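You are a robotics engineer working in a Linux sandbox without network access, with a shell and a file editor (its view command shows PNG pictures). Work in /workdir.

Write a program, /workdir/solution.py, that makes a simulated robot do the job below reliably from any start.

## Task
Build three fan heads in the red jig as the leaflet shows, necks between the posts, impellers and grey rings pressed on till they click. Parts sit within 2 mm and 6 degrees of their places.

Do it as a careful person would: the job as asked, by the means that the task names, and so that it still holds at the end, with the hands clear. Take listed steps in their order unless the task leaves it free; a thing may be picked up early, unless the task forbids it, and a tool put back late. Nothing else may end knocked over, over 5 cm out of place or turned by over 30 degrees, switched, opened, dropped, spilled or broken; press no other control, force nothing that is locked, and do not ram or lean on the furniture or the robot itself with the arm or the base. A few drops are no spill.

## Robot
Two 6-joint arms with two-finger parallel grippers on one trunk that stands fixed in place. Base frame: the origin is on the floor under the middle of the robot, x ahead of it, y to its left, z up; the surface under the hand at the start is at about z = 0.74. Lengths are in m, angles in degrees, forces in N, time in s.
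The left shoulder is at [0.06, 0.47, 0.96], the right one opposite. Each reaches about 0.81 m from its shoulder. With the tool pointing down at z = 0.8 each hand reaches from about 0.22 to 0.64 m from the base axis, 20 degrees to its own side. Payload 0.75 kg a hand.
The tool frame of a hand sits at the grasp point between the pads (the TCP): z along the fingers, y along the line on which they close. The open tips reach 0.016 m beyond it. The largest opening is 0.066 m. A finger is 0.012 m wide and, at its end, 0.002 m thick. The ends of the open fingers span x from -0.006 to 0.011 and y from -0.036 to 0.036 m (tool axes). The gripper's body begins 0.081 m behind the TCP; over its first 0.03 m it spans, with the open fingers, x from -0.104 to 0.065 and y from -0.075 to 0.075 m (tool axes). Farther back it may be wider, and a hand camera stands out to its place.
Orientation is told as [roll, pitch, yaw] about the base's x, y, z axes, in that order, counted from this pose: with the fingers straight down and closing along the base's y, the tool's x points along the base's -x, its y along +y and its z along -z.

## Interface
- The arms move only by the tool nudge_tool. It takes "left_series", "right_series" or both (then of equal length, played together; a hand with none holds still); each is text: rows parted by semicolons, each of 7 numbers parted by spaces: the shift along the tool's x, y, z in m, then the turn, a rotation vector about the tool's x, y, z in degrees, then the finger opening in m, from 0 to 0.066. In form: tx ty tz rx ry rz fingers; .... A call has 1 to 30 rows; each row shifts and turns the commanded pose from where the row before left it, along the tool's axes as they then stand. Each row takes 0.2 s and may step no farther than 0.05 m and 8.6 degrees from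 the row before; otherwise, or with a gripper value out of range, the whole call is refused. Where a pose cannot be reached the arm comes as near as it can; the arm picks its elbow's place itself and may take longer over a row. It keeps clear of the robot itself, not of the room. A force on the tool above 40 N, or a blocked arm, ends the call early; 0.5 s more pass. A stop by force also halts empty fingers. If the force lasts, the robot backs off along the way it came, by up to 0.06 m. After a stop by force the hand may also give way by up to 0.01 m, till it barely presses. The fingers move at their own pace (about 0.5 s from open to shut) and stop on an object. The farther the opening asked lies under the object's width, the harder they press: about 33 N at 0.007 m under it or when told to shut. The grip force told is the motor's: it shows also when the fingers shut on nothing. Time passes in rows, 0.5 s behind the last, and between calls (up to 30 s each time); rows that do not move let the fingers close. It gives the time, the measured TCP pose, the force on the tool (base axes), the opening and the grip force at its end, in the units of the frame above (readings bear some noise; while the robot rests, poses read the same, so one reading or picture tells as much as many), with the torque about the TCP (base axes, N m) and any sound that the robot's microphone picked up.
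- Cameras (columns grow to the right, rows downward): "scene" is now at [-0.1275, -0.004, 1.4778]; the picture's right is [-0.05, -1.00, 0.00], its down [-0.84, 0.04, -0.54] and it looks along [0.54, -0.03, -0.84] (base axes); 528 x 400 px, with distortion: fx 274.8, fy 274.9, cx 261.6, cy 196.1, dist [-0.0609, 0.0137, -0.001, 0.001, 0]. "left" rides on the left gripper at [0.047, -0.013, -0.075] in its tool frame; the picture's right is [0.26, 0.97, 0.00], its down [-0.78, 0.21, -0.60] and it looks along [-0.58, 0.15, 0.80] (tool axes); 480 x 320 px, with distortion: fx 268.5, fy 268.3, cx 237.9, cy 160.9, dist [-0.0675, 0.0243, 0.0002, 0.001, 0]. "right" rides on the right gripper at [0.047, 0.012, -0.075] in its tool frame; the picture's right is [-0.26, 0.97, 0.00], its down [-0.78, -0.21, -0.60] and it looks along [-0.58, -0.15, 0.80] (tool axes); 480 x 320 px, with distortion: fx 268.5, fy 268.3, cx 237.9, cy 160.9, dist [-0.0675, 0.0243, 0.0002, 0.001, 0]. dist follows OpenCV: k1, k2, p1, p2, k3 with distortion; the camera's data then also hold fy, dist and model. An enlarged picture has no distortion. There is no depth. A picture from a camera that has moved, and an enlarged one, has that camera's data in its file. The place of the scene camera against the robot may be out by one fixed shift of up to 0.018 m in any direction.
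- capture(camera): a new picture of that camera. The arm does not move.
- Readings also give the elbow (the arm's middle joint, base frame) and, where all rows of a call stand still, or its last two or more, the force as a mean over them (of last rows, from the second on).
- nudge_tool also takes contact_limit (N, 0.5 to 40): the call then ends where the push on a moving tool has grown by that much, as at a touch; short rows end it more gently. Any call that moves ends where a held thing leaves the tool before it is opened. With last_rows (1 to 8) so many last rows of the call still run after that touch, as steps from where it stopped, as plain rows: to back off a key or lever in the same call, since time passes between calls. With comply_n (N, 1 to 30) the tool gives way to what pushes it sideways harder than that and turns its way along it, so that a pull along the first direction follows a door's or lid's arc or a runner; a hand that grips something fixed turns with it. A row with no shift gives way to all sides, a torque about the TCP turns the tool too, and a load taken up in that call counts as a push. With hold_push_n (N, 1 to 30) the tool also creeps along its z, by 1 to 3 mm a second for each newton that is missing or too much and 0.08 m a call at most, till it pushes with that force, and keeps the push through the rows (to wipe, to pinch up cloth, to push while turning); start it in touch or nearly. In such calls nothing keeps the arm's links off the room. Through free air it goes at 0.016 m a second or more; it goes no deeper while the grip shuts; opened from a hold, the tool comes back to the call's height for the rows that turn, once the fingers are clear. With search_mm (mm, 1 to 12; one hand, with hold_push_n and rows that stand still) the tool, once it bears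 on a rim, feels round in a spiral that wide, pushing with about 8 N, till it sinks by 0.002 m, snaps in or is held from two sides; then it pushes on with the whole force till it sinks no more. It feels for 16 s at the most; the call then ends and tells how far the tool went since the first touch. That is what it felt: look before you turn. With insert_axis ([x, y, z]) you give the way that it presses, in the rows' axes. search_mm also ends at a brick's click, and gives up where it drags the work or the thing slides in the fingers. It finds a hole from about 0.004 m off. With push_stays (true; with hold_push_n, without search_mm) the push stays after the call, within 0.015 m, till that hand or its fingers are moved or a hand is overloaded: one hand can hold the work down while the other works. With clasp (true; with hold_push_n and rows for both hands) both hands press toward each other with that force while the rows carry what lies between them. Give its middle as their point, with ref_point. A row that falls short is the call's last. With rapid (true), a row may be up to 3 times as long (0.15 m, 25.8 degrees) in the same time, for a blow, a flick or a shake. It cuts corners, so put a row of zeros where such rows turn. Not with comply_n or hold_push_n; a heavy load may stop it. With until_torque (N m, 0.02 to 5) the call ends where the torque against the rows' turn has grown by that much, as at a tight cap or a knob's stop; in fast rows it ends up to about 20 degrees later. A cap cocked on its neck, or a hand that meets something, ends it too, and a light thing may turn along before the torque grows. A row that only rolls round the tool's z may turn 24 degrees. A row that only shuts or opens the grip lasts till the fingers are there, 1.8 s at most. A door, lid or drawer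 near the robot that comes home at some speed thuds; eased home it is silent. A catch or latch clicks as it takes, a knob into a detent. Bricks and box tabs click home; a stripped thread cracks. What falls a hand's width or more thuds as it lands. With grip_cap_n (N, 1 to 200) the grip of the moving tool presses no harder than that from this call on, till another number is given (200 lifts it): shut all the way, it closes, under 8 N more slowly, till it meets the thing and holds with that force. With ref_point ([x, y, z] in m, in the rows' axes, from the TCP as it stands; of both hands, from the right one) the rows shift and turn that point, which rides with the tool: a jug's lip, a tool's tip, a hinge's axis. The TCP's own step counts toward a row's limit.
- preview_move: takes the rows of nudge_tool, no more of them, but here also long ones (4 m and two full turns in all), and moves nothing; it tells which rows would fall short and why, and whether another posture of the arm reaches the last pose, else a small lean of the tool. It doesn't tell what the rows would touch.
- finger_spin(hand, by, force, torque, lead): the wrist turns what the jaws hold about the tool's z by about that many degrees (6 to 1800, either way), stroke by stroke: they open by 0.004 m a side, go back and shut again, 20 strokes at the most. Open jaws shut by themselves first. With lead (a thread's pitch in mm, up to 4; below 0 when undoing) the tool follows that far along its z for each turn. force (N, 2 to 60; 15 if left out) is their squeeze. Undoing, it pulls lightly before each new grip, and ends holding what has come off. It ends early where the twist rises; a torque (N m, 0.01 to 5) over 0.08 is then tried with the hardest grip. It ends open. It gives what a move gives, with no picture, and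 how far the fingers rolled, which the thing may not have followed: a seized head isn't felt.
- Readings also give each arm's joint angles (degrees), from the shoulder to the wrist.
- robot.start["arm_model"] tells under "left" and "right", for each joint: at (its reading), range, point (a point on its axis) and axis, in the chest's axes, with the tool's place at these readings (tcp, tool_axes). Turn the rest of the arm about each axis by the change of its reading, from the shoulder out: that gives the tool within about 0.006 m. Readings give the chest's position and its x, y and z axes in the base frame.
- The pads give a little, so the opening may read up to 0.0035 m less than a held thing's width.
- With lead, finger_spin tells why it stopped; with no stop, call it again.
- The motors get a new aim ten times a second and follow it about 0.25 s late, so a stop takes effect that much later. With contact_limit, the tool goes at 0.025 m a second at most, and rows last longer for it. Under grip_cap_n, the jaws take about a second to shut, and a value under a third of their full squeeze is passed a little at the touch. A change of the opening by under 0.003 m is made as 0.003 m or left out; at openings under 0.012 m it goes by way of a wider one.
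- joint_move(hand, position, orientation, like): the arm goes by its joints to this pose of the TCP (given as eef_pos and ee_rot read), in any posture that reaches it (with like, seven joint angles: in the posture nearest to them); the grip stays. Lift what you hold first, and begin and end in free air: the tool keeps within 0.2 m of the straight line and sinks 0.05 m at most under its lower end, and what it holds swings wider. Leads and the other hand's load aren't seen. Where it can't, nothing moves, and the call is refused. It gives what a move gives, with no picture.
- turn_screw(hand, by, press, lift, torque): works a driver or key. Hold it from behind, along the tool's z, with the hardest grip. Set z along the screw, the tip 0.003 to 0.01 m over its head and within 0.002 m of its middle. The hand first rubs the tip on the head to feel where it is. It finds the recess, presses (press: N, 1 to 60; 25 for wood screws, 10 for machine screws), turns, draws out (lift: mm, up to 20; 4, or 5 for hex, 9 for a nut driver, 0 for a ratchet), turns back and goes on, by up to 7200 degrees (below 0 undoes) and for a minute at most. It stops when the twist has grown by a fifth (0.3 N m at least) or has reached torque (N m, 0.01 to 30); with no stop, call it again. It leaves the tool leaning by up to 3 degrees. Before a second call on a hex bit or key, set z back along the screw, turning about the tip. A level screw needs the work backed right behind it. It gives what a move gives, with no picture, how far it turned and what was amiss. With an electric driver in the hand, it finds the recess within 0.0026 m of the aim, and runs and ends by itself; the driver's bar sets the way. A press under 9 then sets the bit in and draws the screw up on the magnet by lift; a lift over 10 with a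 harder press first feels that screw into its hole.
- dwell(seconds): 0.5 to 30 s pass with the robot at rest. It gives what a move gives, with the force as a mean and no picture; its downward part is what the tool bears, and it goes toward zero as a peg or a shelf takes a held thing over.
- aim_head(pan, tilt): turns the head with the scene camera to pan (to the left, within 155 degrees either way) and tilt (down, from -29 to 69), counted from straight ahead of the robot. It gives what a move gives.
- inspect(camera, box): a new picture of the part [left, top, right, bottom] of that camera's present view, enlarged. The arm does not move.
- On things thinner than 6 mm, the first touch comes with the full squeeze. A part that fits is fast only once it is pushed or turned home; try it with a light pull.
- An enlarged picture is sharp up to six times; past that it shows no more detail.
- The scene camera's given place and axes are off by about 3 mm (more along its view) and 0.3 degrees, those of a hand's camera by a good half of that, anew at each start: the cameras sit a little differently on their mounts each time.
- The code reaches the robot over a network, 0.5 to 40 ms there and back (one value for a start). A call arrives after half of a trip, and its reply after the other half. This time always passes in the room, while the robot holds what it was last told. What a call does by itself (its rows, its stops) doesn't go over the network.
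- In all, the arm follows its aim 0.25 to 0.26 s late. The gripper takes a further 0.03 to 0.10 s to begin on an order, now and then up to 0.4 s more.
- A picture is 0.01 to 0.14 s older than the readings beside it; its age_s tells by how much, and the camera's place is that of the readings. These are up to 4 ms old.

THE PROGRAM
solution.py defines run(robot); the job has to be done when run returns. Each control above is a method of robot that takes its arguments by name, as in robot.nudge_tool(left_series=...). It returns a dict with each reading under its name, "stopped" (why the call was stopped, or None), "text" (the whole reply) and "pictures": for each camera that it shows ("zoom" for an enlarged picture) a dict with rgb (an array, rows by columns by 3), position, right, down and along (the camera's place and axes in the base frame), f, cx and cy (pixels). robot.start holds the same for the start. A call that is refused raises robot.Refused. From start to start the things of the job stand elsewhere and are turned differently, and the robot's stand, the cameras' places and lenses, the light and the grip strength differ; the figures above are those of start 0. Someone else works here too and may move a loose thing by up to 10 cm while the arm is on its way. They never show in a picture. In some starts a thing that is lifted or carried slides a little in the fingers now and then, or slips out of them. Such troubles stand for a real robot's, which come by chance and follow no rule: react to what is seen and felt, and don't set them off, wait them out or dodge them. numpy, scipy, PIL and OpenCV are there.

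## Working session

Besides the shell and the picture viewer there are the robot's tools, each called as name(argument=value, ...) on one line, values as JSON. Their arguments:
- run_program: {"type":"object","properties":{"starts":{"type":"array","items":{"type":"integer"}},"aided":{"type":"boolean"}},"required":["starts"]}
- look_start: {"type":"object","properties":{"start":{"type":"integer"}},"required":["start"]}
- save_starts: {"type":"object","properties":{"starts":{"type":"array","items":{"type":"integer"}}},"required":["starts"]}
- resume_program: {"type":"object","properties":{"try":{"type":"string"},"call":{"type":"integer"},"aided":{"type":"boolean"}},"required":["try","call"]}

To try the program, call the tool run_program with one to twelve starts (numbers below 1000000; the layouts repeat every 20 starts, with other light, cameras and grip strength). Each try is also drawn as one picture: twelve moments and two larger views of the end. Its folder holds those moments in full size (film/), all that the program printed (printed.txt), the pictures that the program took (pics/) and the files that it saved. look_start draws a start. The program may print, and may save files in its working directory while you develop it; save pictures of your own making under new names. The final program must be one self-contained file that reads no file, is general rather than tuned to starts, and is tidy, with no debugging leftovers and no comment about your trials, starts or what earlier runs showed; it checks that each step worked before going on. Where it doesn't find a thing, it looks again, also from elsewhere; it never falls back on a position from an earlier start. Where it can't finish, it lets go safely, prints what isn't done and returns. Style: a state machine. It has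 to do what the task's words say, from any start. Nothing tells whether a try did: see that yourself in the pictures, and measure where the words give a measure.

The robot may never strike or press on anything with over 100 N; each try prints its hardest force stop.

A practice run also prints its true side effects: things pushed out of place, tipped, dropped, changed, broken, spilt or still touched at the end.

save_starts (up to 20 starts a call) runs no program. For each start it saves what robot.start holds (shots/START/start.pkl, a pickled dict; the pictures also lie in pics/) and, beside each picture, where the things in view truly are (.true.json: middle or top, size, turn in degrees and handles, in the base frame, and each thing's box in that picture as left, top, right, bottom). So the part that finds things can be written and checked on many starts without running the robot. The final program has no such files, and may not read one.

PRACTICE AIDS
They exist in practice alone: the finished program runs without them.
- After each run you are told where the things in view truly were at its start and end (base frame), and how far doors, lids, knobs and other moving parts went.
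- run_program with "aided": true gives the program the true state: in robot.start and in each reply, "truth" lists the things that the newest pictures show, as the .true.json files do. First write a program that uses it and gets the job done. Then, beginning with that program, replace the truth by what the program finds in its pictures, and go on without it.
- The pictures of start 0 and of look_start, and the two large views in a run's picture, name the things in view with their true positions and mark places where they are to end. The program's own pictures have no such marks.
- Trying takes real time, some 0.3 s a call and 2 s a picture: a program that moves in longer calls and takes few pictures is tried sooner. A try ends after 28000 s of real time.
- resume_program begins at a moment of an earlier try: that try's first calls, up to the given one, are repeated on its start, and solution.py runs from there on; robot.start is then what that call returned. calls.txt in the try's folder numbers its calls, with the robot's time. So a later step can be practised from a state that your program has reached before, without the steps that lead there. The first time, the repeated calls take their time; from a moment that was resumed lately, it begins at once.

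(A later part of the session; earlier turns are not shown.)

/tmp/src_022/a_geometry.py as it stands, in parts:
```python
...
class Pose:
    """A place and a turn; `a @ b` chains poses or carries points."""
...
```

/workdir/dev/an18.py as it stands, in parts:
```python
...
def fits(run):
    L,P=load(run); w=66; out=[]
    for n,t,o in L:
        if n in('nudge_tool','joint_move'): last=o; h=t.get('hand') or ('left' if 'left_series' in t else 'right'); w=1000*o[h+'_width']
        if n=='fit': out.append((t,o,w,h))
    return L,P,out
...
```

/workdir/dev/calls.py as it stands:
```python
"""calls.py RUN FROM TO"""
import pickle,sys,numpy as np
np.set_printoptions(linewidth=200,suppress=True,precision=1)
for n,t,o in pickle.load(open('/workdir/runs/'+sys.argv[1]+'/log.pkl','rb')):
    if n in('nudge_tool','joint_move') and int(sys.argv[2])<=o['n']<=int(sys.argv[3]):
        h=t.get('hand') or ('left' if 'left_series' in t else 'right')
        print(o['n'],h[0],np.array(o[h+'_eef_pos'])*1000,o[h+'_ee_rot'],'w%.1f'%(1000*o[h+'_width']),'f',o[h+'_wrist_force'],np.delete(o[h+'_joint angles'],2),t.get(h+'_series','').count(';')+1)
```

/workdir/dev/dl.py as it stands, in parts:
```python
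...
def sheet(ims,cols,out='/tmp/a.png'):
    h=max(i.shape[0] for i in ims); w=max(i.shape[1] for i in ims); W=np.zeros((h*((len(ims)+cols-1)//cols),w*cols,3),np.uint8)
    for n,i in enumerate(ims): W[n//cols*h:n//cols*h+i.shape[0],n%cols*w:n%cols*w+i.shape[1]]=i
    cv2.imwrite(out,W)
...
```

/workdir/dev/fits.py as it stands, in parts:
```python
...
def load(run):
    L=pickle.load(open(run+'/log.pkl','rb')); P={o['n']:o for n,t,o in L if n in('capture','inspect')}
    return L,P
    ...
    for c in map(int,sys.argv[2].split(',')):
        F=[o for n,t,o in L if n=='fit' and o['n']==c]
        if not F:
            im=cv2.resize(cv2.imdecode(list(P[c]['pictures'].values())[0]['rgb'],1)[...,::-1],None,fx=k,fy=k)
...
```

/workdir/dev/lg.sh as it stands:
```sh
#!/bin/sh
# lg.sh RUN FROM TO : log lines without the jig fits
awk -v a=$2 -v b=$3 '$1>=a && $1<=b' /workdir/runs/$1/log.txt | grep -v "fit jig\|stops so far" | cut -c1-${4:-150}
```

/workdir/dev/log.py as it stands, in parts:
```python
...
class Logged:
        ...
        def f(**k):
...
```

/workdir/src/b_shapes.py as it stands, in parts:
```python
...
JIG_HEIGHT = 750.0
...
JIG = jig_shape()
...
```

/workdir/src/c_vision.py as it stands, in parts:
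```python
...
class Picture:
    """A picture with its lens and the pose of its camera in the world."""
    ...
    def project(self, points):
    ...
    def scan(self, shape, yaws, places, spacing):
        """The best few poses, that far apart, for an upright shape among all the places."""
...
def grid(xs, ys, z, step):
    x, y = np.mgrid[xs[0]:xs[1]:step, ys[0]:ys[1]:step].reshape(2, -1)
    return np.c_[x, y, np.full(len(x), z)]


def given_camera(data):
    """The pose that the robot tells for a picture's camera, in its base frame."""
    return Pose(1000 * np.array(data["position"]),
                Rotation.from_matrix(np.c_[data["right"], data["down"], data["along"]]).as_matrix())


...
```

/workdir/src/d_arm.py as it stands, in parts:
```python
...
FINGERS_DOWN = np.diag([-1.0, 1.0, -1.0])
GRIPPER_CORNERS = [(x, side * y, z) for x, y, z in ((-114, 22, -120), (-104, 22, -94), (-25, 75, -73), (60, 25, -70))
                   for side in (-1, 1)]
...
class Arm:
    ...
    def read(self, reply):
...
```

run_program(starts=[46], aided=true)

```text
start 46: the program ran to its end; ended at 2204 s after 1365 calls; force stops 1, the hardest at 50 N; side effects: none; picture: runs/023_start46/film.png
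truly, at the start (base frame, m): rear grille middle [0.439, 0.196, 0.752], turned -94.0 degrees; small motor middle [0.391, -0.385, 0.758], turned 63.0 degrees; head barrel middle [0.354, 0.221, 0.762], turned -111.0 degrees; circuit board carrier middle [0.526, -0.309, 0.752], turned -163.0 degrees; rear grille middle [0.465, 0.287, 0.752], turned -72.0 degrees; small motor middle [0.434, -0.464, 0.758], turned 72.0 degrees; head barrel middle [0.376, 0.307, 0.762], turned -106.0 degrees; circuit board carrier middle [0.569, -0.388, 0.752], turned 15.0 degrees; rear grille middle [0.485, 0.372, 0.752], turned 97.0 degrees; small motor middle [0.478, -0.544, 0.758], turned -36.0 degrees; head barrel middle [0.396, 0.393, 0.762], turned -100.0 degrees; circuit board carrier middle [0.61, -0.466, 0.752], turned -38.0 degrees; black impeller middle [0.452, -0.354, 0.752], turned 124.0 degrees; grey front ring middle [0.524, 0.18, 0.75], turned -134.0 degrees; black impeller middle [0.498, -0.43, 0.752], turned -168.0 degrees; grey front ring middle [0.545, 0.263, 0.75], turned -110.0 degrees
truly, at the end (base frame, m): rear grille middle [0.493, 0.035, 0.758], turned -75.0 degrees; head barrel middle [0.483, 0.035, 0.78], turned -90.0 degrees; circuit board carrier middle [0.493, 0.035, 0.801], turned -129.0 degrees; rear grille middle [0.494, -0.06, 0.758], turned -157.0 degrees; small motor middle [0.41, -0.43, 0.753], turned 107.0 degrees; head barrel middle [0.484, -0.06, 0.78], turned -89.0 degrees; circuit board carrier middle [0.494, -0.06, 0.801], turned 62.0 degrees; rear grille middle [0.493, -0.154, 0.758], turned 0.0 degrees; head barrel middle [0.396, 0.393, 0.762], turned -100.0 degrees; circuit board carrier middle [0.61, -0.467, 0.752], turned -38.0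 degrees; black impeller middle [0.494, -0.06, 0.782], turned -162.0 degrees; grey front ring middle [0.494, 0.035, 0.804], turned -137.0 degrees; black impeller middle [0.493, 0.036, 0.782], turned -121.0 degrees; grey front ring middle [0.494, -0.06, 0.804], turned -119.0 degrees; black impeller middle [0.507, -0.368, 0.752], turned 170.0 degrees; grey front ring middle [0.568, 0.35, 0.75], turned 149.0 degrees
rear grille, head 1: [59] a move was cut short: test drop
rear grille, head 2: [126] a move was cut short: test drop
rear grille, head 3: [192] a move was cut short: test drop
motor, head 1: [258] a move was cut short: test drop
motor, head 2: [335] a move was cut short: test drop
motor, head 3: [422] none is found within reach
motor, head 3: [523] a move was cut short: stopped in row 19 (right hand): the force on the tool passed its limit at 50 N (the readings are from after the stop); the commanded pose is now the measured one
motor, head 3: [540] none is found within reach
motor, head 3: [553] none is found within reach
motor, head 3: [566] none is found within reach
motor, head 3: [579] none is found within reach
impeller, head 1: [594] a move was cut short: test drop
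impeller, head 1: [770] the arm does not settle
impeller, head 2: [804] a move was cut short: test drop
barrel, head 1: [931] a move was cut short: test drop
barrel, head 1: [995] it does not look home
barrel, head 2: [1020] a move was cut short: test drop
barrel, head 2: [1072] the arm does not settle
circuit board carrier, head 1: [1113] a move was cut short: test drop
circuit board carrier, head 2: [1174] a move was cut short: test drop
grey ring, head 1: [1234] a move was cut short: test drop
grey ring, head 2: [1301] a move was cut short: test drop
Not done: motor of head 3, impeller of head 3, barrel of head 3, circuit board carrier of head 3, grey ring of head 3
real 2163 cpu 568 calls 1365
```

```bash
cd /workdir; grep -n "DROP\|SETBACK\|POSE\|triang\|FOUND" runs/023_start46/log.txt | grep -v "test drop" | cut -d: -f2- | cut -c1-170
```

```text
  45    89    FOUND 18 Counter({'ring': 3, 'ille': 3, 'rier': 3, 'rrel': 3, 'otor': 3, 'ller': 3}) [('grey ring', array([ 52., 324.,  -6.])), ('grey ring', array([ 32., 2
  59   121 DROP rear grille 3 13
  74   129    FOUND 17 Counter({'ring': 3, 'rier': 3, 'rrel': 3, 'otor': 3, 'ller': 3, 'ille': 2}) [('rear grille', array([-44., 244.,  -6.])), ('rear grille', array([-30
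  76   135    POSE search rear grille [-44.5 243.8  -6.3] tilt 0 yaw -0 True None False
  82   144     triangulate 3 [-44.2 243.7  -5.1] tilt 0 proof 0.82
  82   144    POSE gauge rear grille [-44.2 243.7  -5.1] tilt 0 yaw 0 True None False
 126   190 DROP rear grille 16 19
 141   200    FOUND 17 Counter({'ring': 3, 'rier': 3, 'rrel': 3, 'otor': 3, 'ller': 3, 'ille': 1}) [('rear grille', array([-154.,   62.,   -6.])), ('rear grille', array([
 143   206    POSE search rear grille [-151.    61.3  -10.3] tilt 0 yaw 1 True None False
 151   226     triangulate 3 [-151.1   61.8   -9.6] tilt 1 proof 0.82
 151   226    POSE gauge rear grille [-151.1   61.8   -9.6] tilt 0 yaw -10 True None False
 192   295 DROP rear grille 23 26
 208   310    FOUND 17 Counter({'ring': 3, 'rier': 3, 'rrel': 3, 'otor': 3, 'ller': 3}) [('rear grille', array([-154.,  -19.,   -6.])), ('rear grille', array([-154.,  -32
 210   317    POSE search rear grille [-150.8  -19.1   -6.9] tilt 1 yaw 6 True None False
 218   338     triangulate 3 [-151.8  -18.8   -9.8] tilt 1 proof 0.78
 218   338    POSE gauge rear grille [-151.8  -18.8   -9.8] tilt 0 yaw -2 True None False
 258   390 DROP motor 3 23
 273   399    FOUND 17 Counter({'ring': 3, 'rier': 3, 'rrel': 3, 'ller': 3, 'otor': 2}) [('motor', array([ -97., -311.,   -6.])), ('motor', array([ -81., -248.,   74.]))]
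 277   417    POSE search motor [ -98.4 -310.5   -5.9] tilt 0 yaw -0 True None False
 283   424     triangulate 3 [ -98.5 -310.6   -5.8] tilt 1 proof 0.98
 283   424    POSE gauge motor [ -98.5 -310.6   -5.8] tilt 0 yaw 1 True None False
 335   483 DROP motor 4 22
 350   490    FOUND 17 Counter({'ring': 3, 'rier': 3, 'rrel': 3, 'ller': 3, 'otor': 1}) [('motor', array([ -39., -307.,   75.])), ('motor', array([ -39., -197.,   75.]))]
 356   513    POSE search motor [  -5.8 -130.3   19.4] tilt 27 yaw 1 True None False
 362   522     triangulate 3 [  -0.3 -121.7   -2.5] tilt 64 proof 0.23
 362   522    POSE gauge motor [  -5.8 -130.3   19.4] tilt 27 yaw 1 False None False
 382   564    POSE search motor [ 151.1 -351.4   -9.2] tilt 0 yaw 2 True None False
 388   572     triangulate 3 [ 151.1 -351.4   -9.2] tilt 0 proof 0.00
 388   572    POSE gauge motor [ 151.1 -351.4   -9.2] tilt 0 yaw 2 False None False
 422   612 ### SETBACK none is found within reach
 437   623    FOUND 17 Counter({'ring': 3, 'rier': 3, 'rrel': 3, 'ller': 3}) [('motor', array([282., 133.,  -6.])), ('motor', array([ -39., -307.,   75.]))]
 443   646    POSE search motor [  -5.9 -131.4   20.5] tilt 28 yaw 0 True None False
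 449   655     triangulate 3 [  -5.9 -131.4   20.5] tilt 28 proof 0.00
 449   655    POSE gauge motor [  -5.9 -131.4   20.5] tilt 28 yaw 0 False None False
 481   728    POSE search motor [ 249.  -167.3   -2.7] tilt 28 yaw 1 True None False
 485   734     triangulate 2 [ 241.3 -164.9   -8.5] tilt 60 proof 0.41
 485   734    POSE gauge motor [ 249.  -167.3   -2.7] tilt 28 yaw 1 False None False
 487   738    POSE search motor [ 262.6 -128.7   -4.7] tilt 1 yaw 0 True None False
 489   742     triangulate 1 [ 262.7 -128.3  -12.1] tilt 2 proof 0.42
 489   742    POSE gauge motor [ 262.6 -128.7   -4.7] tilt 1 yaw 0 False None False
 491   745    POSE search motor [ 266.  -174.2   -1.9] tilt 0 yaw -1 True None False
 495   751     triangulate 2 [ 263.6 -174.4   -0.1] tilt 1 proof 0.39
 495   751    POSE gauge motor [ 266.  -174.2   -1.9] tilt 0 yaw -1 False None False
 523   864 ### SETBACK a move was cut short: stopped in row 19 (right hand): the force on the tool passed its limit at 50 N (the readings are from after the stop); the co
 540   886    FOUND 17 Counter({'ring': 3, 'rier': 3, 'rrel': 3, 'ller': 3}) []
 540   886 ### SETBACK none is found within reach
 553   889    FOUND 17 Counter({'ring': 3, 'rier': 3, 'rrel': 3, 'ller': 3}) []
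 553   889 ### SETBACK none is found within reach
 566   893    FOUND 17 Counter({'ring': 3, 'rier': 3, 'rrel': 3, 'ller': 3}) []
 566   893 ### SETBACK none is found within reach
 579   897    FOUND 17 Counter({'ring': 3, 'rier': 3, 'rrel': 3, 'ller': 3}) []
 579   897 ### SETBACK none is found within reach
 594   929 DROP impeller 10 22
 610   944    FOUND 16 Counter({'ring': 3, 'rier': 3, 'rrel': 3, 'ller': 2}) [('impeller', array([-15., -64., 105.])), ('impeller', array([-15.,  46., 105.]))]
 613   961    POSE search impeller [-0.2 -3.8 17.5] tilt 2 yaw 0 True None False
 619   974     triangulate 3 [-0.2 -3.8 17.5] tilt 2 proof 0.00
 619   974    POSE gauge impeller [-0.2 -3.8 17.5] tilt 2 yaw 0 False None False
 623   990    POSE search impeller [ 0.1 92.2 17.7] tilt 2 yaw -7 True None False
 629  1004     triangulate 3 [ 0.1 92.2 17.7] tilt 2 proof 0.00
 629  1004    POSE gauge impeller [ 0.1 92.2 17.7] tilt 2 yaw -7 False None False
 631  1009    POSE search impeller [ 0.3 81.1 44.3] tilt 24 yaw 13 True None False
 637  1022     triangulate 3 [ 3.6 88.5 33.1] tilt 43 proof 0.41
 637  1022    POSE gauge impeller [ 0.3 81.1 44.3] tilt 24 yaw 13 False None False
 641  1037    POSE search impeller [ 17.1 -76.2   9.7] tilt 25 yaw 40 True None False
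 647  1048     triangulate 3 [ 17.1 -76.2   9.7] tilt 25 proof 0.00
 647  1048    POSE gauge impeller [ 17.1 -76.2   9.7] tilt 25 yaw 40 False None False
 649  1054    POSE search impeller [ 35.2 -95.8  22.5] tilt 32 yaw 14 True None False
 655  1065     triangulate 3 [  30.7 -100.5   20. ] tilt 31 proof 0.28
 655  1065    POSE gauge impeller [ 35.2 -95.8  22.5] tilt 32 yaw 14 False None False
 659  1078    POSE search impeller [-35.2 -13.3  22.8] tilt 14 yaw 22 True None False
 665  1090     triangulate 3 [-35.2 -13.3  22.8] tilt 14 proof 0.00
 665  1090    POSE gauge impeller [-35.2 -13.3  22.8] tilt 14 yaw 22 False None False
 667  1096    POSE search impeller [-56.6 -24.6  59.8] tilt 30 yaw 43 True None False
 673  1108     triangulate 3 [-54.6 -24.9  57. ] tilt 39 proof 0.21
 673  1108    POSE gauge impeller [-56.6 -24.6  59.8] tilt 30 yaw 43 False None False
 675  1113    POSE search impeller [-48.8 -21.8  46.4] tilt 23 yaw 18 True None False
 681  1125     triangulate 3 [-35.  -18.5  48.7] tilt 27 proof 0.23
 681  1125    POSE gauge impeller [-48.8 -21.8  46.4] tilt 23 yaw 18 False None False
 683  1131    POSE search impeller [-56.1  -6.1  25.7] tilt 15 yaw 53 True None False
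 689  1143     triangulate 3 [-56.1  -6.1  25.7] tilt 15 proof 0.00
 689  1143    POSE gauge impeller [-56.1  -6.1  25.7] tilt 15 yaw 53 False None False
 697  1175    POSE search impeller [ -47.  -114.3   56.3] tilt 0 yaw 3 True None False
 703  1183     triangulate 3 [ -47.  -114.3   56.3] tilt 0 proof 0.00
 703  1183    POSE gauge impeller [ -47.  -114.3   56.3] tilt 0 yaw 3 False None False
 705  1189    POSE search impeller [ -57.9 -103.6   27.9] tilt 8 yaw 5 True None False
 711  1199     triangulate 3 [ -57.9 -103.6   27.9] tilt 8 proof 0.00
 711  1199    POSE gauge impeller [ -57.9 -103.6   27.9] tilt 8 yaw 5 False None False
 717  1219    POSE search impeller [19.  -0.  17.8] tilt 27 yaw 27 True None False
 723  1231     triangulate 3 [-0.  -0.4 10.9] tilt 5 proof 0.32
 723  1231    POSE gauge impeller [19.  -0.  17.8] tilt 27 yaw 27 False None False
 770  1354 ### SETBACK the arm does not settle
 804  1384 DROP impeller 8 24
 820  1400    FOUND 15 Counter({'ring': 3, 'rier': 3, 'rrel': 3}) [('impeller', array([  13., -307.,   -5.])), ('impeller', array([  31., -257.,   91.]))]
 824  1424    POSE search impeller [  13.8 -307.9   -5.9] tilt 1 yaw 2 True None False
 830  1435     triangulate 3 [  14.  -307.9   -6.2] tilt 1 proof 0.80
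 830  1435    POSE gauge impeller [  14.  -307.9   -6.2] tilt 0 yaw 2 True None False
 832  1438    POSE search impeller [  30.  -263.    28.8] tilt 23 yaw 2 True None False
 838  1449     triangulate 3 [  30.  -263.    28.8] tilt 23 proof 0.00
 838  1449    POSE gauge impeller [  30.  -263.    28.8] tilt 23 yaw 2 False None False
 850  1491    POSE search impeller [   0.8 -120.8    7.6] tilt 27 yaw 2 True None False
 856  1502     triangulate 3 [   3.2 -121.4    8. ] tilt 34 proof 0.40
 856  1502    POSE gauge impeller [   0.8 -120.8    7.6] tilt 27 yaw 2 False None False
 862  1522    POSE search impeller [  47.3 -231.    21.6] tilt 2 yaw -10 True None False
 868  1533     triangulate 3 [  47.3 -231.    21.6] tilt 2 proof 0.00
 868  1533    POSE gauge impeller [  47.3 -231.    21.6] tilt 2 yaw -10 False None False
 872  1546    POSE search impeller [ -17.8 -123.3   13.3] tilt 30 yaw 38 True None False
 878  1559     triangulate 3 [ -17.  -123.4   10.4] tilt 29 proof 0.66
 878  1559    POSE gauge impeller [ -17.  -123.4   10.4] tilt 29 yaw 38 True None False
 931  1633 DROP barrel 6 16
 947  1648    FOUND 16 Counter({'ring': 3, 'rier': 3, 'rrel': 2, 'ller': 1}) [('barrel', array([-55., 174.,  82.])), ('barrel', array([-55., 284.,  82.]))]
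 949  1658    POSE search barrel [-75.6 234.   -2.3] tilt 9 yaw 9 True None False
 955  1684     triangulate 3 [-76.7 234.4  -1.6] tilt 9 proof 0.77
 955  1684    POSE gauge barrel [-76.7 234.4  -1.6] tilt 9 yaw -28 True None False
 995  1722 ### SETBACK it does not look home
1001  1729     triangulate 3 [ 0.  95.  12.2] tilt 1 proof 0.72
1001  1729    POSE gauge barrel [ 0. 95. 12.] tilt 0 yaw -0 True 0 True
1020  1761 DROP barrel 1 22
1037  1780    FOUND 16 Counter({'ring': 3, 'rier': 3, 'rrel': 1, 'ller': 1}) [('barrel', array([-107.,  362.,   -6.])), ('barrel', array([-95., 340.,  77.]))]
1039  1789    POSE search barrel [-108.9  361.7   -5.5] tilt 2 yaw -13 True None False
1046  1806     triangulate 3 [-108.5  359.8   -6.3] tilt 2 proof 0.76
1046  1806    POSE gauge barrel [-108.5  359.8   -6.3] tilt 0 yaw -14 True None False
1072  1834 ### SETBACK the arm does not settle
1113  1885 DROP circuit board carrier 2 20
1129  1900    FOUND 16 Counter({'ring': 3, 'rier': 2, 'rrel': 1, 'ller': 1}) [('circuit board carrier', array([  29., -249.,   -6.])), ('circuit board carrier', array([  
1133  1921    POSE search circuit board carrier [  28.  -248.1   -5.1] tilt 0 yaw 0 True None False
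1139  1928     triangulate 3 [  27.9 -248.2   -4.6] tilt 1 proof 0.95
1139  1928    POSE gauge circuit board carrier [  27.9 -248.2   -4.6] tilt 0 yaw 4 True None False
1174  1972 DROP circuit board carrier 6 19
1189  1980    FOUND 16 Counter({'ring': 3, 'rier': 1, 'rrel': 1, 'ller': 1}) [('circuit board carrier', array([  53., -232.,   -6.])), ('circuit board carrier', array([  
1193  2000    POSE search circuit board carrier [  51.9 -231.3   -5.9] tilt 0 yaw -0 True None False
1199  2007     triangulate 3 [  51.7 -231.4   -5.5] tilt 0 proof 0.92
1199  2007    POSE gauge circuit board carrier [  51.7 -231.4   -5.5] tilt 0 yaw 1 True None False
1234  2053 DROP grey ring 1 12
1249  2061    FOUND 16 Counter({'ring': 2, 'rier': 1, 'rrel': 1, 'ller': 1}) [('grey ring', array([ 34., 238.,  -6.])), ('grey ring', array([ 29., 213.,  93.]))]
1251  2069    POSE search grey ring [ 33.  237.9  -5.8] tilt 0 yaw 1 True None False
1257  2077     triangulate 3 [ 33.4 237.9  -5.7] tilt 0 proof 0.86
1257  2077    POSE gauge grey ring [ 33.4 237.9  -5.7] tilt 0 yaw 4 True None False
1301  2119 DROP grey ring 10 20
1316  2128    FOUND 16 Counter({'ring': 1, 'rier': 1, 'rrel': 1, 'ller': 1}) [('grey ring', array([ 33., 162.,  -6.])), ('grey ring', array([ 21., 112., 112.]))]
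1318  2136    POSE search grey ring [ 26.5 160.8   0.7] tilt 0 yaw 2 True None False
1324  2145     triangulate 3 [ 26.5 160.5   1.3] tilt 1 proof 0.88
1324  2145    POSE gauge grey ring [ 26.5 160.5   1.3] tilt 0 yaw -2 True None False
```

```bash
cd /workdir; python3 dev/calls.py runs/023_start46 516 525 | cut -c1-200; sh dev/lg.sh 023_start46 752 775 | cut -c1-150; python3 dev/fits.py runs/023_start46 352,354,356,485,613,641,697,872,874,521,519,517 4 1
```

```text
 752  1336 LIFT w 14.4 e [-0.6 -0.  -0.8  0.8 -1.3 -0.9]
 754  1336       fit impeller 0.96/114 [-0.1 -0.2 -0.1  0.4  0.3  0.2]
 754  1336     watch True slide [-0.1 -0.2 -0.1  0.4  0.3  0.2]
 754  1336 TRANSPORT
 755  1343 ALIGN
 756  1343       fit impeller 0.77/114 [-0.1  0.  -0.   0.2  0.2  0. ]
 756  1343       fit impeller 0.76/114 [-0.1  0.1 -0.2  0.4  0.4  0. ]
 756  1343       fit impeller 0.78/114 [-0.1  0.1 -0.2  0.4  0.4  0. ]
 756  1343     watch True slide [-0.1  0.  -0.   0.2  0.2  0. ] at [-0.9  1.2 20.5 -0.3  0.5 -0.1] f [-4.1 -4.2  2.9]
 763  1348       fit impeller 0.76/115 [ 0.1  0.  -0.   0.3  0.1  0.3]
 763  1348     watch True slide [ 0.1  0.  -0.   0.3  0.1  0.3] at [ 1.3  1.7 16.2 -0.5  0.5  2.9] f [-1.3 -0.4  1.5]
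 770  1354 ### SETBACK the arm does not settle
 770  1354 ALIGN
 771  1354       fit impeller 0.77/113 [-0.  -0.1  0.  -0.2 -0.1 -0.3]
 771  1354     watch True slide [-0.  -0.1  0.  -0.2 -0.1 -0.3] at [ 2.7  1.  16.9 -0.8  0.2  3. ] f [-2.5 -4.  -4.8]Traceback (most recent call last):
  File "/workdir/dev/calls.py", line 4, in <module>
    for n,t,o in pickle.load(open('/workdir/runs/'+sys.argv[1]+'/log.pkl','rb')):
                             ~~~~^^^^^^^^^^^^^^^^^^^^^^^^^^^^^^^^^^^^^^^^^^^^^^
FileNotFoundError: [Errno 2] No such file or directory: '/workdir/runs/runs/023_start46/log.pkl'
Traceback (most recent call last):
  File "/workdir/dev/fits.py", line 14, in <module>
    im=cv2.resize(cv2.imdecode(list(P[c]['pictures'].values())[0]['rgb'],1)[...,::-1],None,fx=k,fy=k)
                                    ~^^^
KeyError: 352
```

View /tmp/a.png

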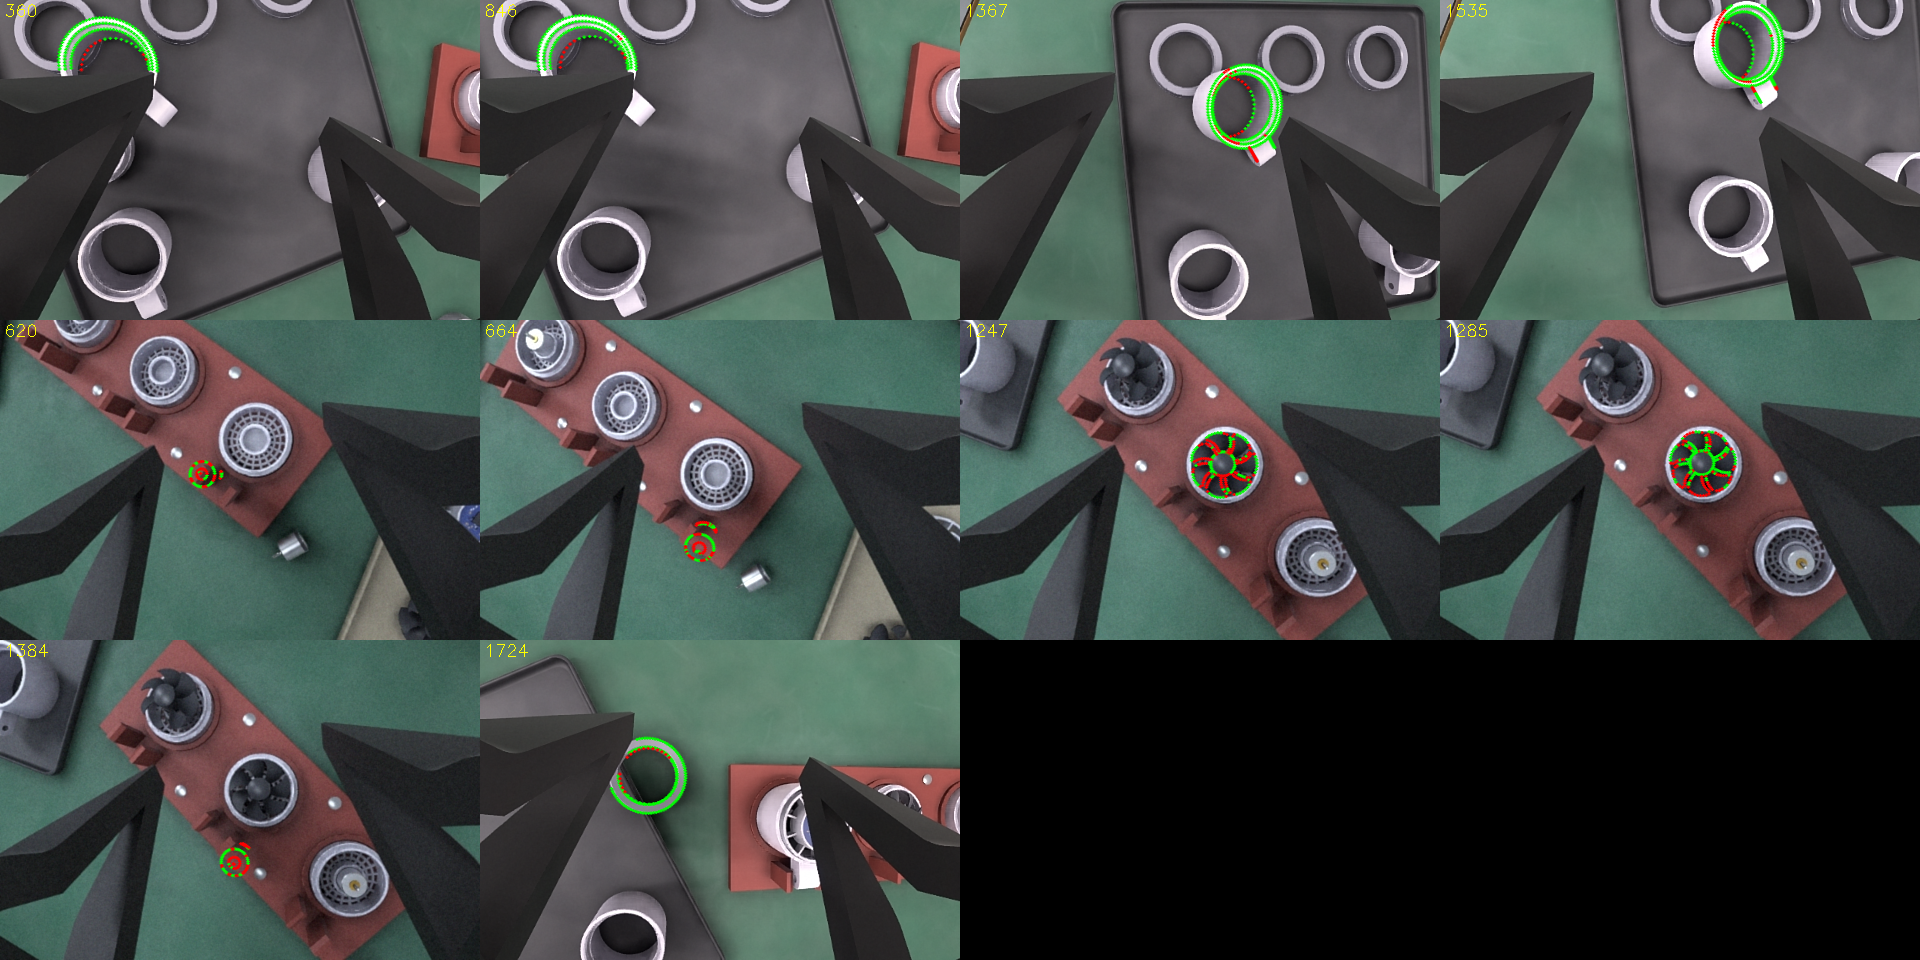

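```bash
cd /workdir; python3 - <<'E'
s=open('dev/fits.py').read()
s=s.replace("        F=[o for n,t,o in L if n=='fit' and o['n']==c]\n","        c=min(P,key=lambda n:abs(n-c)); F=[o for n,t,o in L if n=='fit' and o['n']==c]\n        F=[f for f in F if 'best' not in sys.argv or f is max(F,key=lambda f:f['match']*(f['count']>40)*(f['doubt'][3]!=.3))]\n")
open('dev/fits.py','w').write(s)
E
python3 dev/calls.py 023_start46 518 525 | cut -c1-200; python3 dev/fits.py runs/023_start46 351,353,356,485,613,641,697,872,874,522 4 1 best
```

```text
519 r [ 783.5 -366.5  878.6] [-3.4, 48.4, -156.1] w65.9 f [-15.7, -0.6, -0.4] [  3.1  63.1  32.9  28.7  41.9 143.4] 13
521 r [457.2 -36.2 871.2] [-2.2, 36.4, -115.8] w65.9 f [3.7, 3.5, -2.8] [ 42.6  33.7  85.2  29.7  30.8 136. ] 19
523 r [ 470.3 -627.9  873.1] [-4.8, 34.8, 172.9] w65.9 f [6.3, -1.7, -1.3] [-28.4  11.5 121.8  48.5  22.4 115.6] 21
524 r [ 470.9 -628.1  876.7] [-4.6, 35.3, 173.0] w65.9 f [5.8, -2.5, -5.7] [-28.5  11.  121.9  48.7  22.4 115.3] 1
525 r [ 471.9 -628.2  876.9] [-4.5, 35.5, 173.2] w65.9 f [1.3, -0.7, 2.5] [-28.5  11.  121.9  49.3  22.2 114.6] 1
```

View /tmp/a.png

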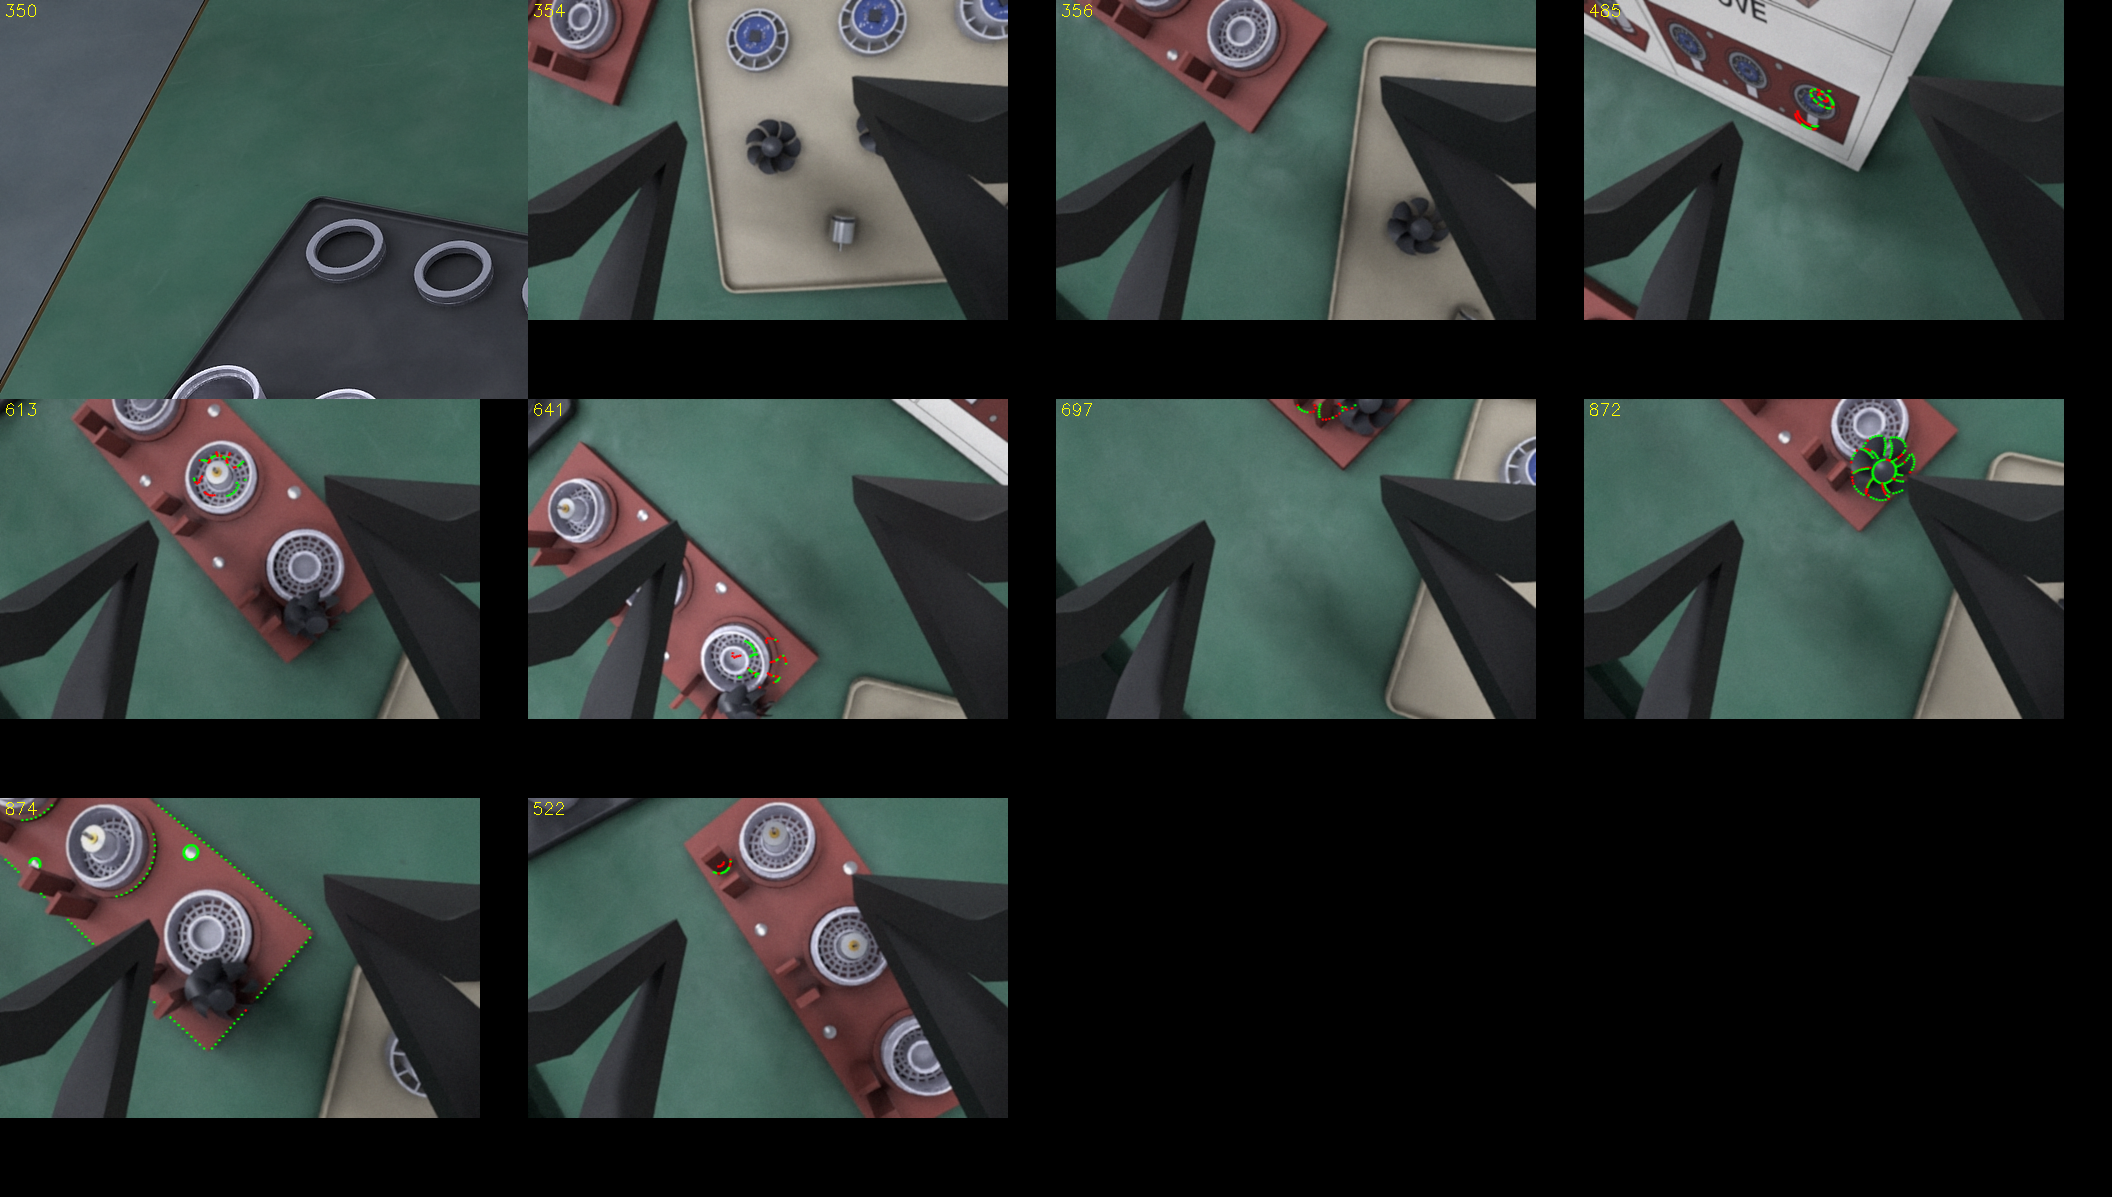

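```bash
cd /workdir; ls runs/023_start46/film | head -20; python3 - <<'E'
import cv2
a=cv2.imread('runs/023_start46/film.png'); print(a.shape); h=a.shape[0]; cv2.imwrite('/tmp/b.png',cv2.resize(a,None,fx=1500/a.shape[1],fy=1500/a.shape[1],interpolation=cv2.INTER_AREA))
E
```

```text
00_0s.png
01_53s.png
02_111s.png
03_235s.png
04_373s.png
05_572s.png
06_772s.png
07_893s.png
08_1054s.png
09_1454s.png
10_1789s.png
11_2204s.png
(1000, 1280, 3)
```

View /tmp/b.png

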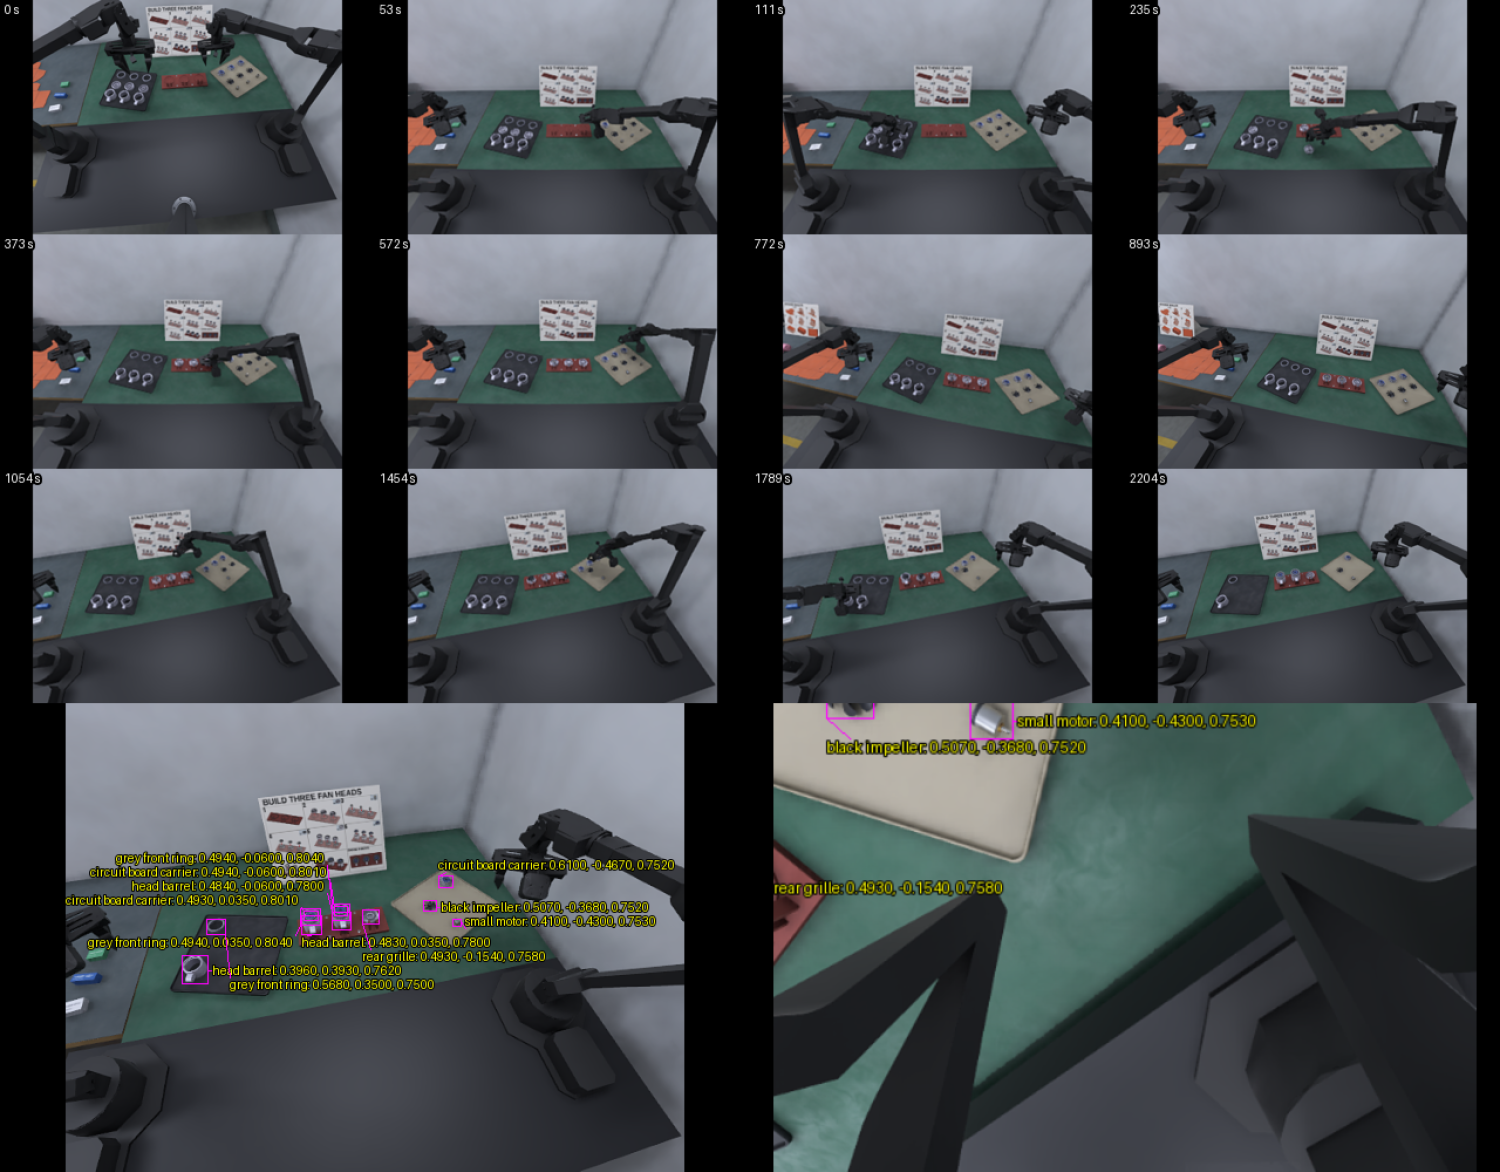

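```bash
cd /workdir; ls shots | tr '\n' ' '; ls shots/0 shots/0/pics; python3 - <<'E'
exec(open('/workdir/dev/dl.py').read())
import json
L=pickle.load(open('runs/023_start46/log.pkl','rb'))
o=[o for n,t,o in L if n=='nudge_tool' and o['n']==523][0]
R=Rotation.from_euler("xyz",o["right_ee_rot"],degrees=True).as_matrix()@FINGERS_DOWN
print(Pose(1000*np.array(o['right_eef_pos']),R)@GRIPPER_CORNERS, o['right_elbow'], o['text'][:600])
print(open('shots/0/pics/'+[f for f in __import__('os').listdir('shots/0/pics') if 'scene.true' in f][0]).read()[:1500])
E
```

```text
0 1 10 11 12 13 14 15 16 17 18 19 2 3 4 5 6 7 8 9 shots/0:
pics
start.pkl

shots/0/pics:
000_left.json
000_left.png
000_left.true.json
000_right.json
000_right.png
000_right.true.json
000_scene.json
000_scene.png
000_scene.true.json
[[ 310.11 -595.97  907.74]
 [ 306.78 -639.74  904.72]
 [ 333.2  -596.66  892.17]
 [ 329.87 -640.43  889.15]
 [ 413.66 -551.69  923.72]
 [ 402.29 -700.9   913.41]
 [ 480.86 -610.01  966.34]
 [ 477.07 -659.75  962.9 ]] [0.164, -0.5259, 1.2419] t: 864.1
left_eef_pos: [0.3004, 0.4691, 1.0018]
left_ee_rot: [0.2, 10.2, -149.8]
left_wrist_force: [-0.8, 1.0, 0.7]
left_torque: [-0.03, -0.05, -0.04]
left_width: 0.0657
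left_gripper_force: 0.0
left_joint angles: [4.9, -27.3, 0.0, 128.0, -6.0, 70.9, -143.4]
left_elbow: [-0.0241, 0.477, 1.2539]
right_eef_pos: [0.4703, -0.6279, 0.8731]
right_ee_rot: [-4.8, 34.8, 172.9]
right_wrist_force: [6.3, -1.7, -1.3]
right_torque: [-0.15, 0.03, -0.11]
right_width: 0.0659
right_gripper_force: 0.0
right_joint angles: [-28.4, 11.5, 0.0, 121.8, 48.5, 22.4, 115.6]
right_elbow: [0.164, -0.5259, 1.2419]
right join
{"time_s": 0.0, "things": [{"name": "rear grille", "centre": [0.57, 0.167, 0.752], "size": [0.056, 0.056, 0.017], "yaw": -80.0, "tilt": 0, "foot_top_z": [0.744, 0.761], "box": [200, 136, 216, 149]}, {"name": "small motor", "centre": [0.528, -0.301, 0.758], "size": [0.018, 0.018, 0.029], "yaw": 22.0, "tilt": 0, "foot_top_z": [0.744, 0.773], "box": [335, 142, 341, 149]}, {"name": "head barrel", "centre": [0.481, 0.169, 0.762], "size": [0.057, 0.079, 0.036], "yaw": -97.0, "tilt": 0, "foot_top_z": [0.744, 0.78], "box": [196, 147, 214, 169]}, {"name": "circuit board carrier", "centre": [0.679, -0.333, 0.752], "size": [0.05, 0.05, 0.017], "yaw": 156.0, "tilt": 0, "foot_top_z": [0.744, 0.761], "box": [332, 112, 343, 123]}, {"name": "rear grille", "centre": [0.572, 0.261, 0.752], "size": [0.056, 0.056, 0.017], "yaw": -57.0, "tilt": 0, "foot_top_z": [0.744, 0.761], "box": [173, 136, 190, 149]}, {"name": "small motor", "centre": [0.508, -0.388, 0.758], "size": [0.018, 0.018, 0.029], "yaw": 31.0, "tilt": 0, "foot_top_z": [0.744, 0.773], "box": [360, 145, 367, 153]}, {"name": "head barrel", "centre": [0.481, 0.259, 0.762], "size": [0.057, 0.079, 0.036], "yaw": -91.0, "tilt": 0, "foot_top_z": [0.744, 0.78], "box": [169, 148, 188, 170]}, {"name": "circuit board carrier", "centre": [0.66, -0.42, 0.752], "size": [0.05, 0.05, 0.017], "yaw": -26.0, "tilt": 0, "foot_top_z":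 [0.744, 0.761], "box": [358, 115, 368, 126]}, {"name": "rear grille", "centre": [0.571, 0.349, 0.752], "size": [0.056, 0.0
```

```bash
cd /workdir; python3 - <<'E'
exec(open('/workdir/dev/dl.py').read())
import json
ims=[]
for s in range(20):
    st=pickle.load(open(f'shots/{s}/start.pkl','rb')); d=st['pictures']['scene']; pic=Picture(d,given_camera(d))
    T=json.load(open(f'shots/{s}/pics/000_scene.true.json'))['things']; C=np.array([t['centre'] for t in T])*1000
    j=pic.scan(JIG, range(-24, 25, 8), grid((330, 760), (-260, 260), JIG_HEIGHT, 5), 60)[0]
    print(s,'jig',j.p[:2],'parts y',C[:,1].min(),C[:,1].max(),'x',C[:,0].min(),C[:,0].max())
    im=np.ascontiguousarray(d['rgb'][...,::-1])
    for a,b,c in (((250,-700,740),(900,-700,740),(0,0,255)),((850,-300,740),(850,300,740),(0,255,255)),((250,560,740),(900,560,740),(255,0,0))):
        cv2.polylines(im,[pic.project(np.linspace(a,b,20)).astype(np.int32)],False,c,1)
    im=np.ascontiguousarray(im[:230]); cv2.putText(im,str(s),(4,16),0,.55,(0,255,255),1); ims.append(im)
sheet(ims,4)
E
```

```text
0 jig [610. -65.] parts y -506.0 349.0 x 480.0 679.0
1 jig [560. -65.] parts y -480.0 384.0 x 447.0 648.0
2 jig [545.   5.] parts y -416.0 459.0 x 417.0 624.0
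3 jig [540. -15.] parts y -465.0 395.0 x 389.0 592.0
4 jig [560. -20.] parts y -443.0 401.0 x 503.0 697.0
5 jig [500.   5.] parts y -475.0 443.0 x 424.0 645.0
6 jig [490. -75.] parts y -544.0 392.0 x 354.0 610.0
7 jig [555.  -5.] parts y -475.0 446.0 x 416.0 667.0
8 jig [585. -55.] parts y -541.0 363.0 x 417.0 698.0
9 jig [545. -60.] parts y -490.0 390.0 x 411.0 637.0
10 jig [560.  -5.] parts y -426.0 395.0 x 467.0 662.0
11 jig [485. -45.] parts y -510.0 373.0 x 358.0 636.0
12 jig [525. -15.] parts y -462.0 452.0 x 399.0 659.0
13 jig [555. -15.] parts y -419.0 432.0 x 389.0 659.0
14 jig [510. -70.] parts y -522.0 388.0 x 383.0 621.0
15 jig [545. -15.] parts y -471.0 418.0 x 385.0 662.0
16 jig [575. -60.] parts y -530.0 340.0 x 417.0 648.0
17 jig [505. -45.] parts y -519.0 393.0 x 361.0 576.0
18 jig [555. -15.] parts y -443.0 431.0 x 452.0 682.0
19 jig [590.   0.] parts y -466.0 444.0 x 495.0 711.0
```

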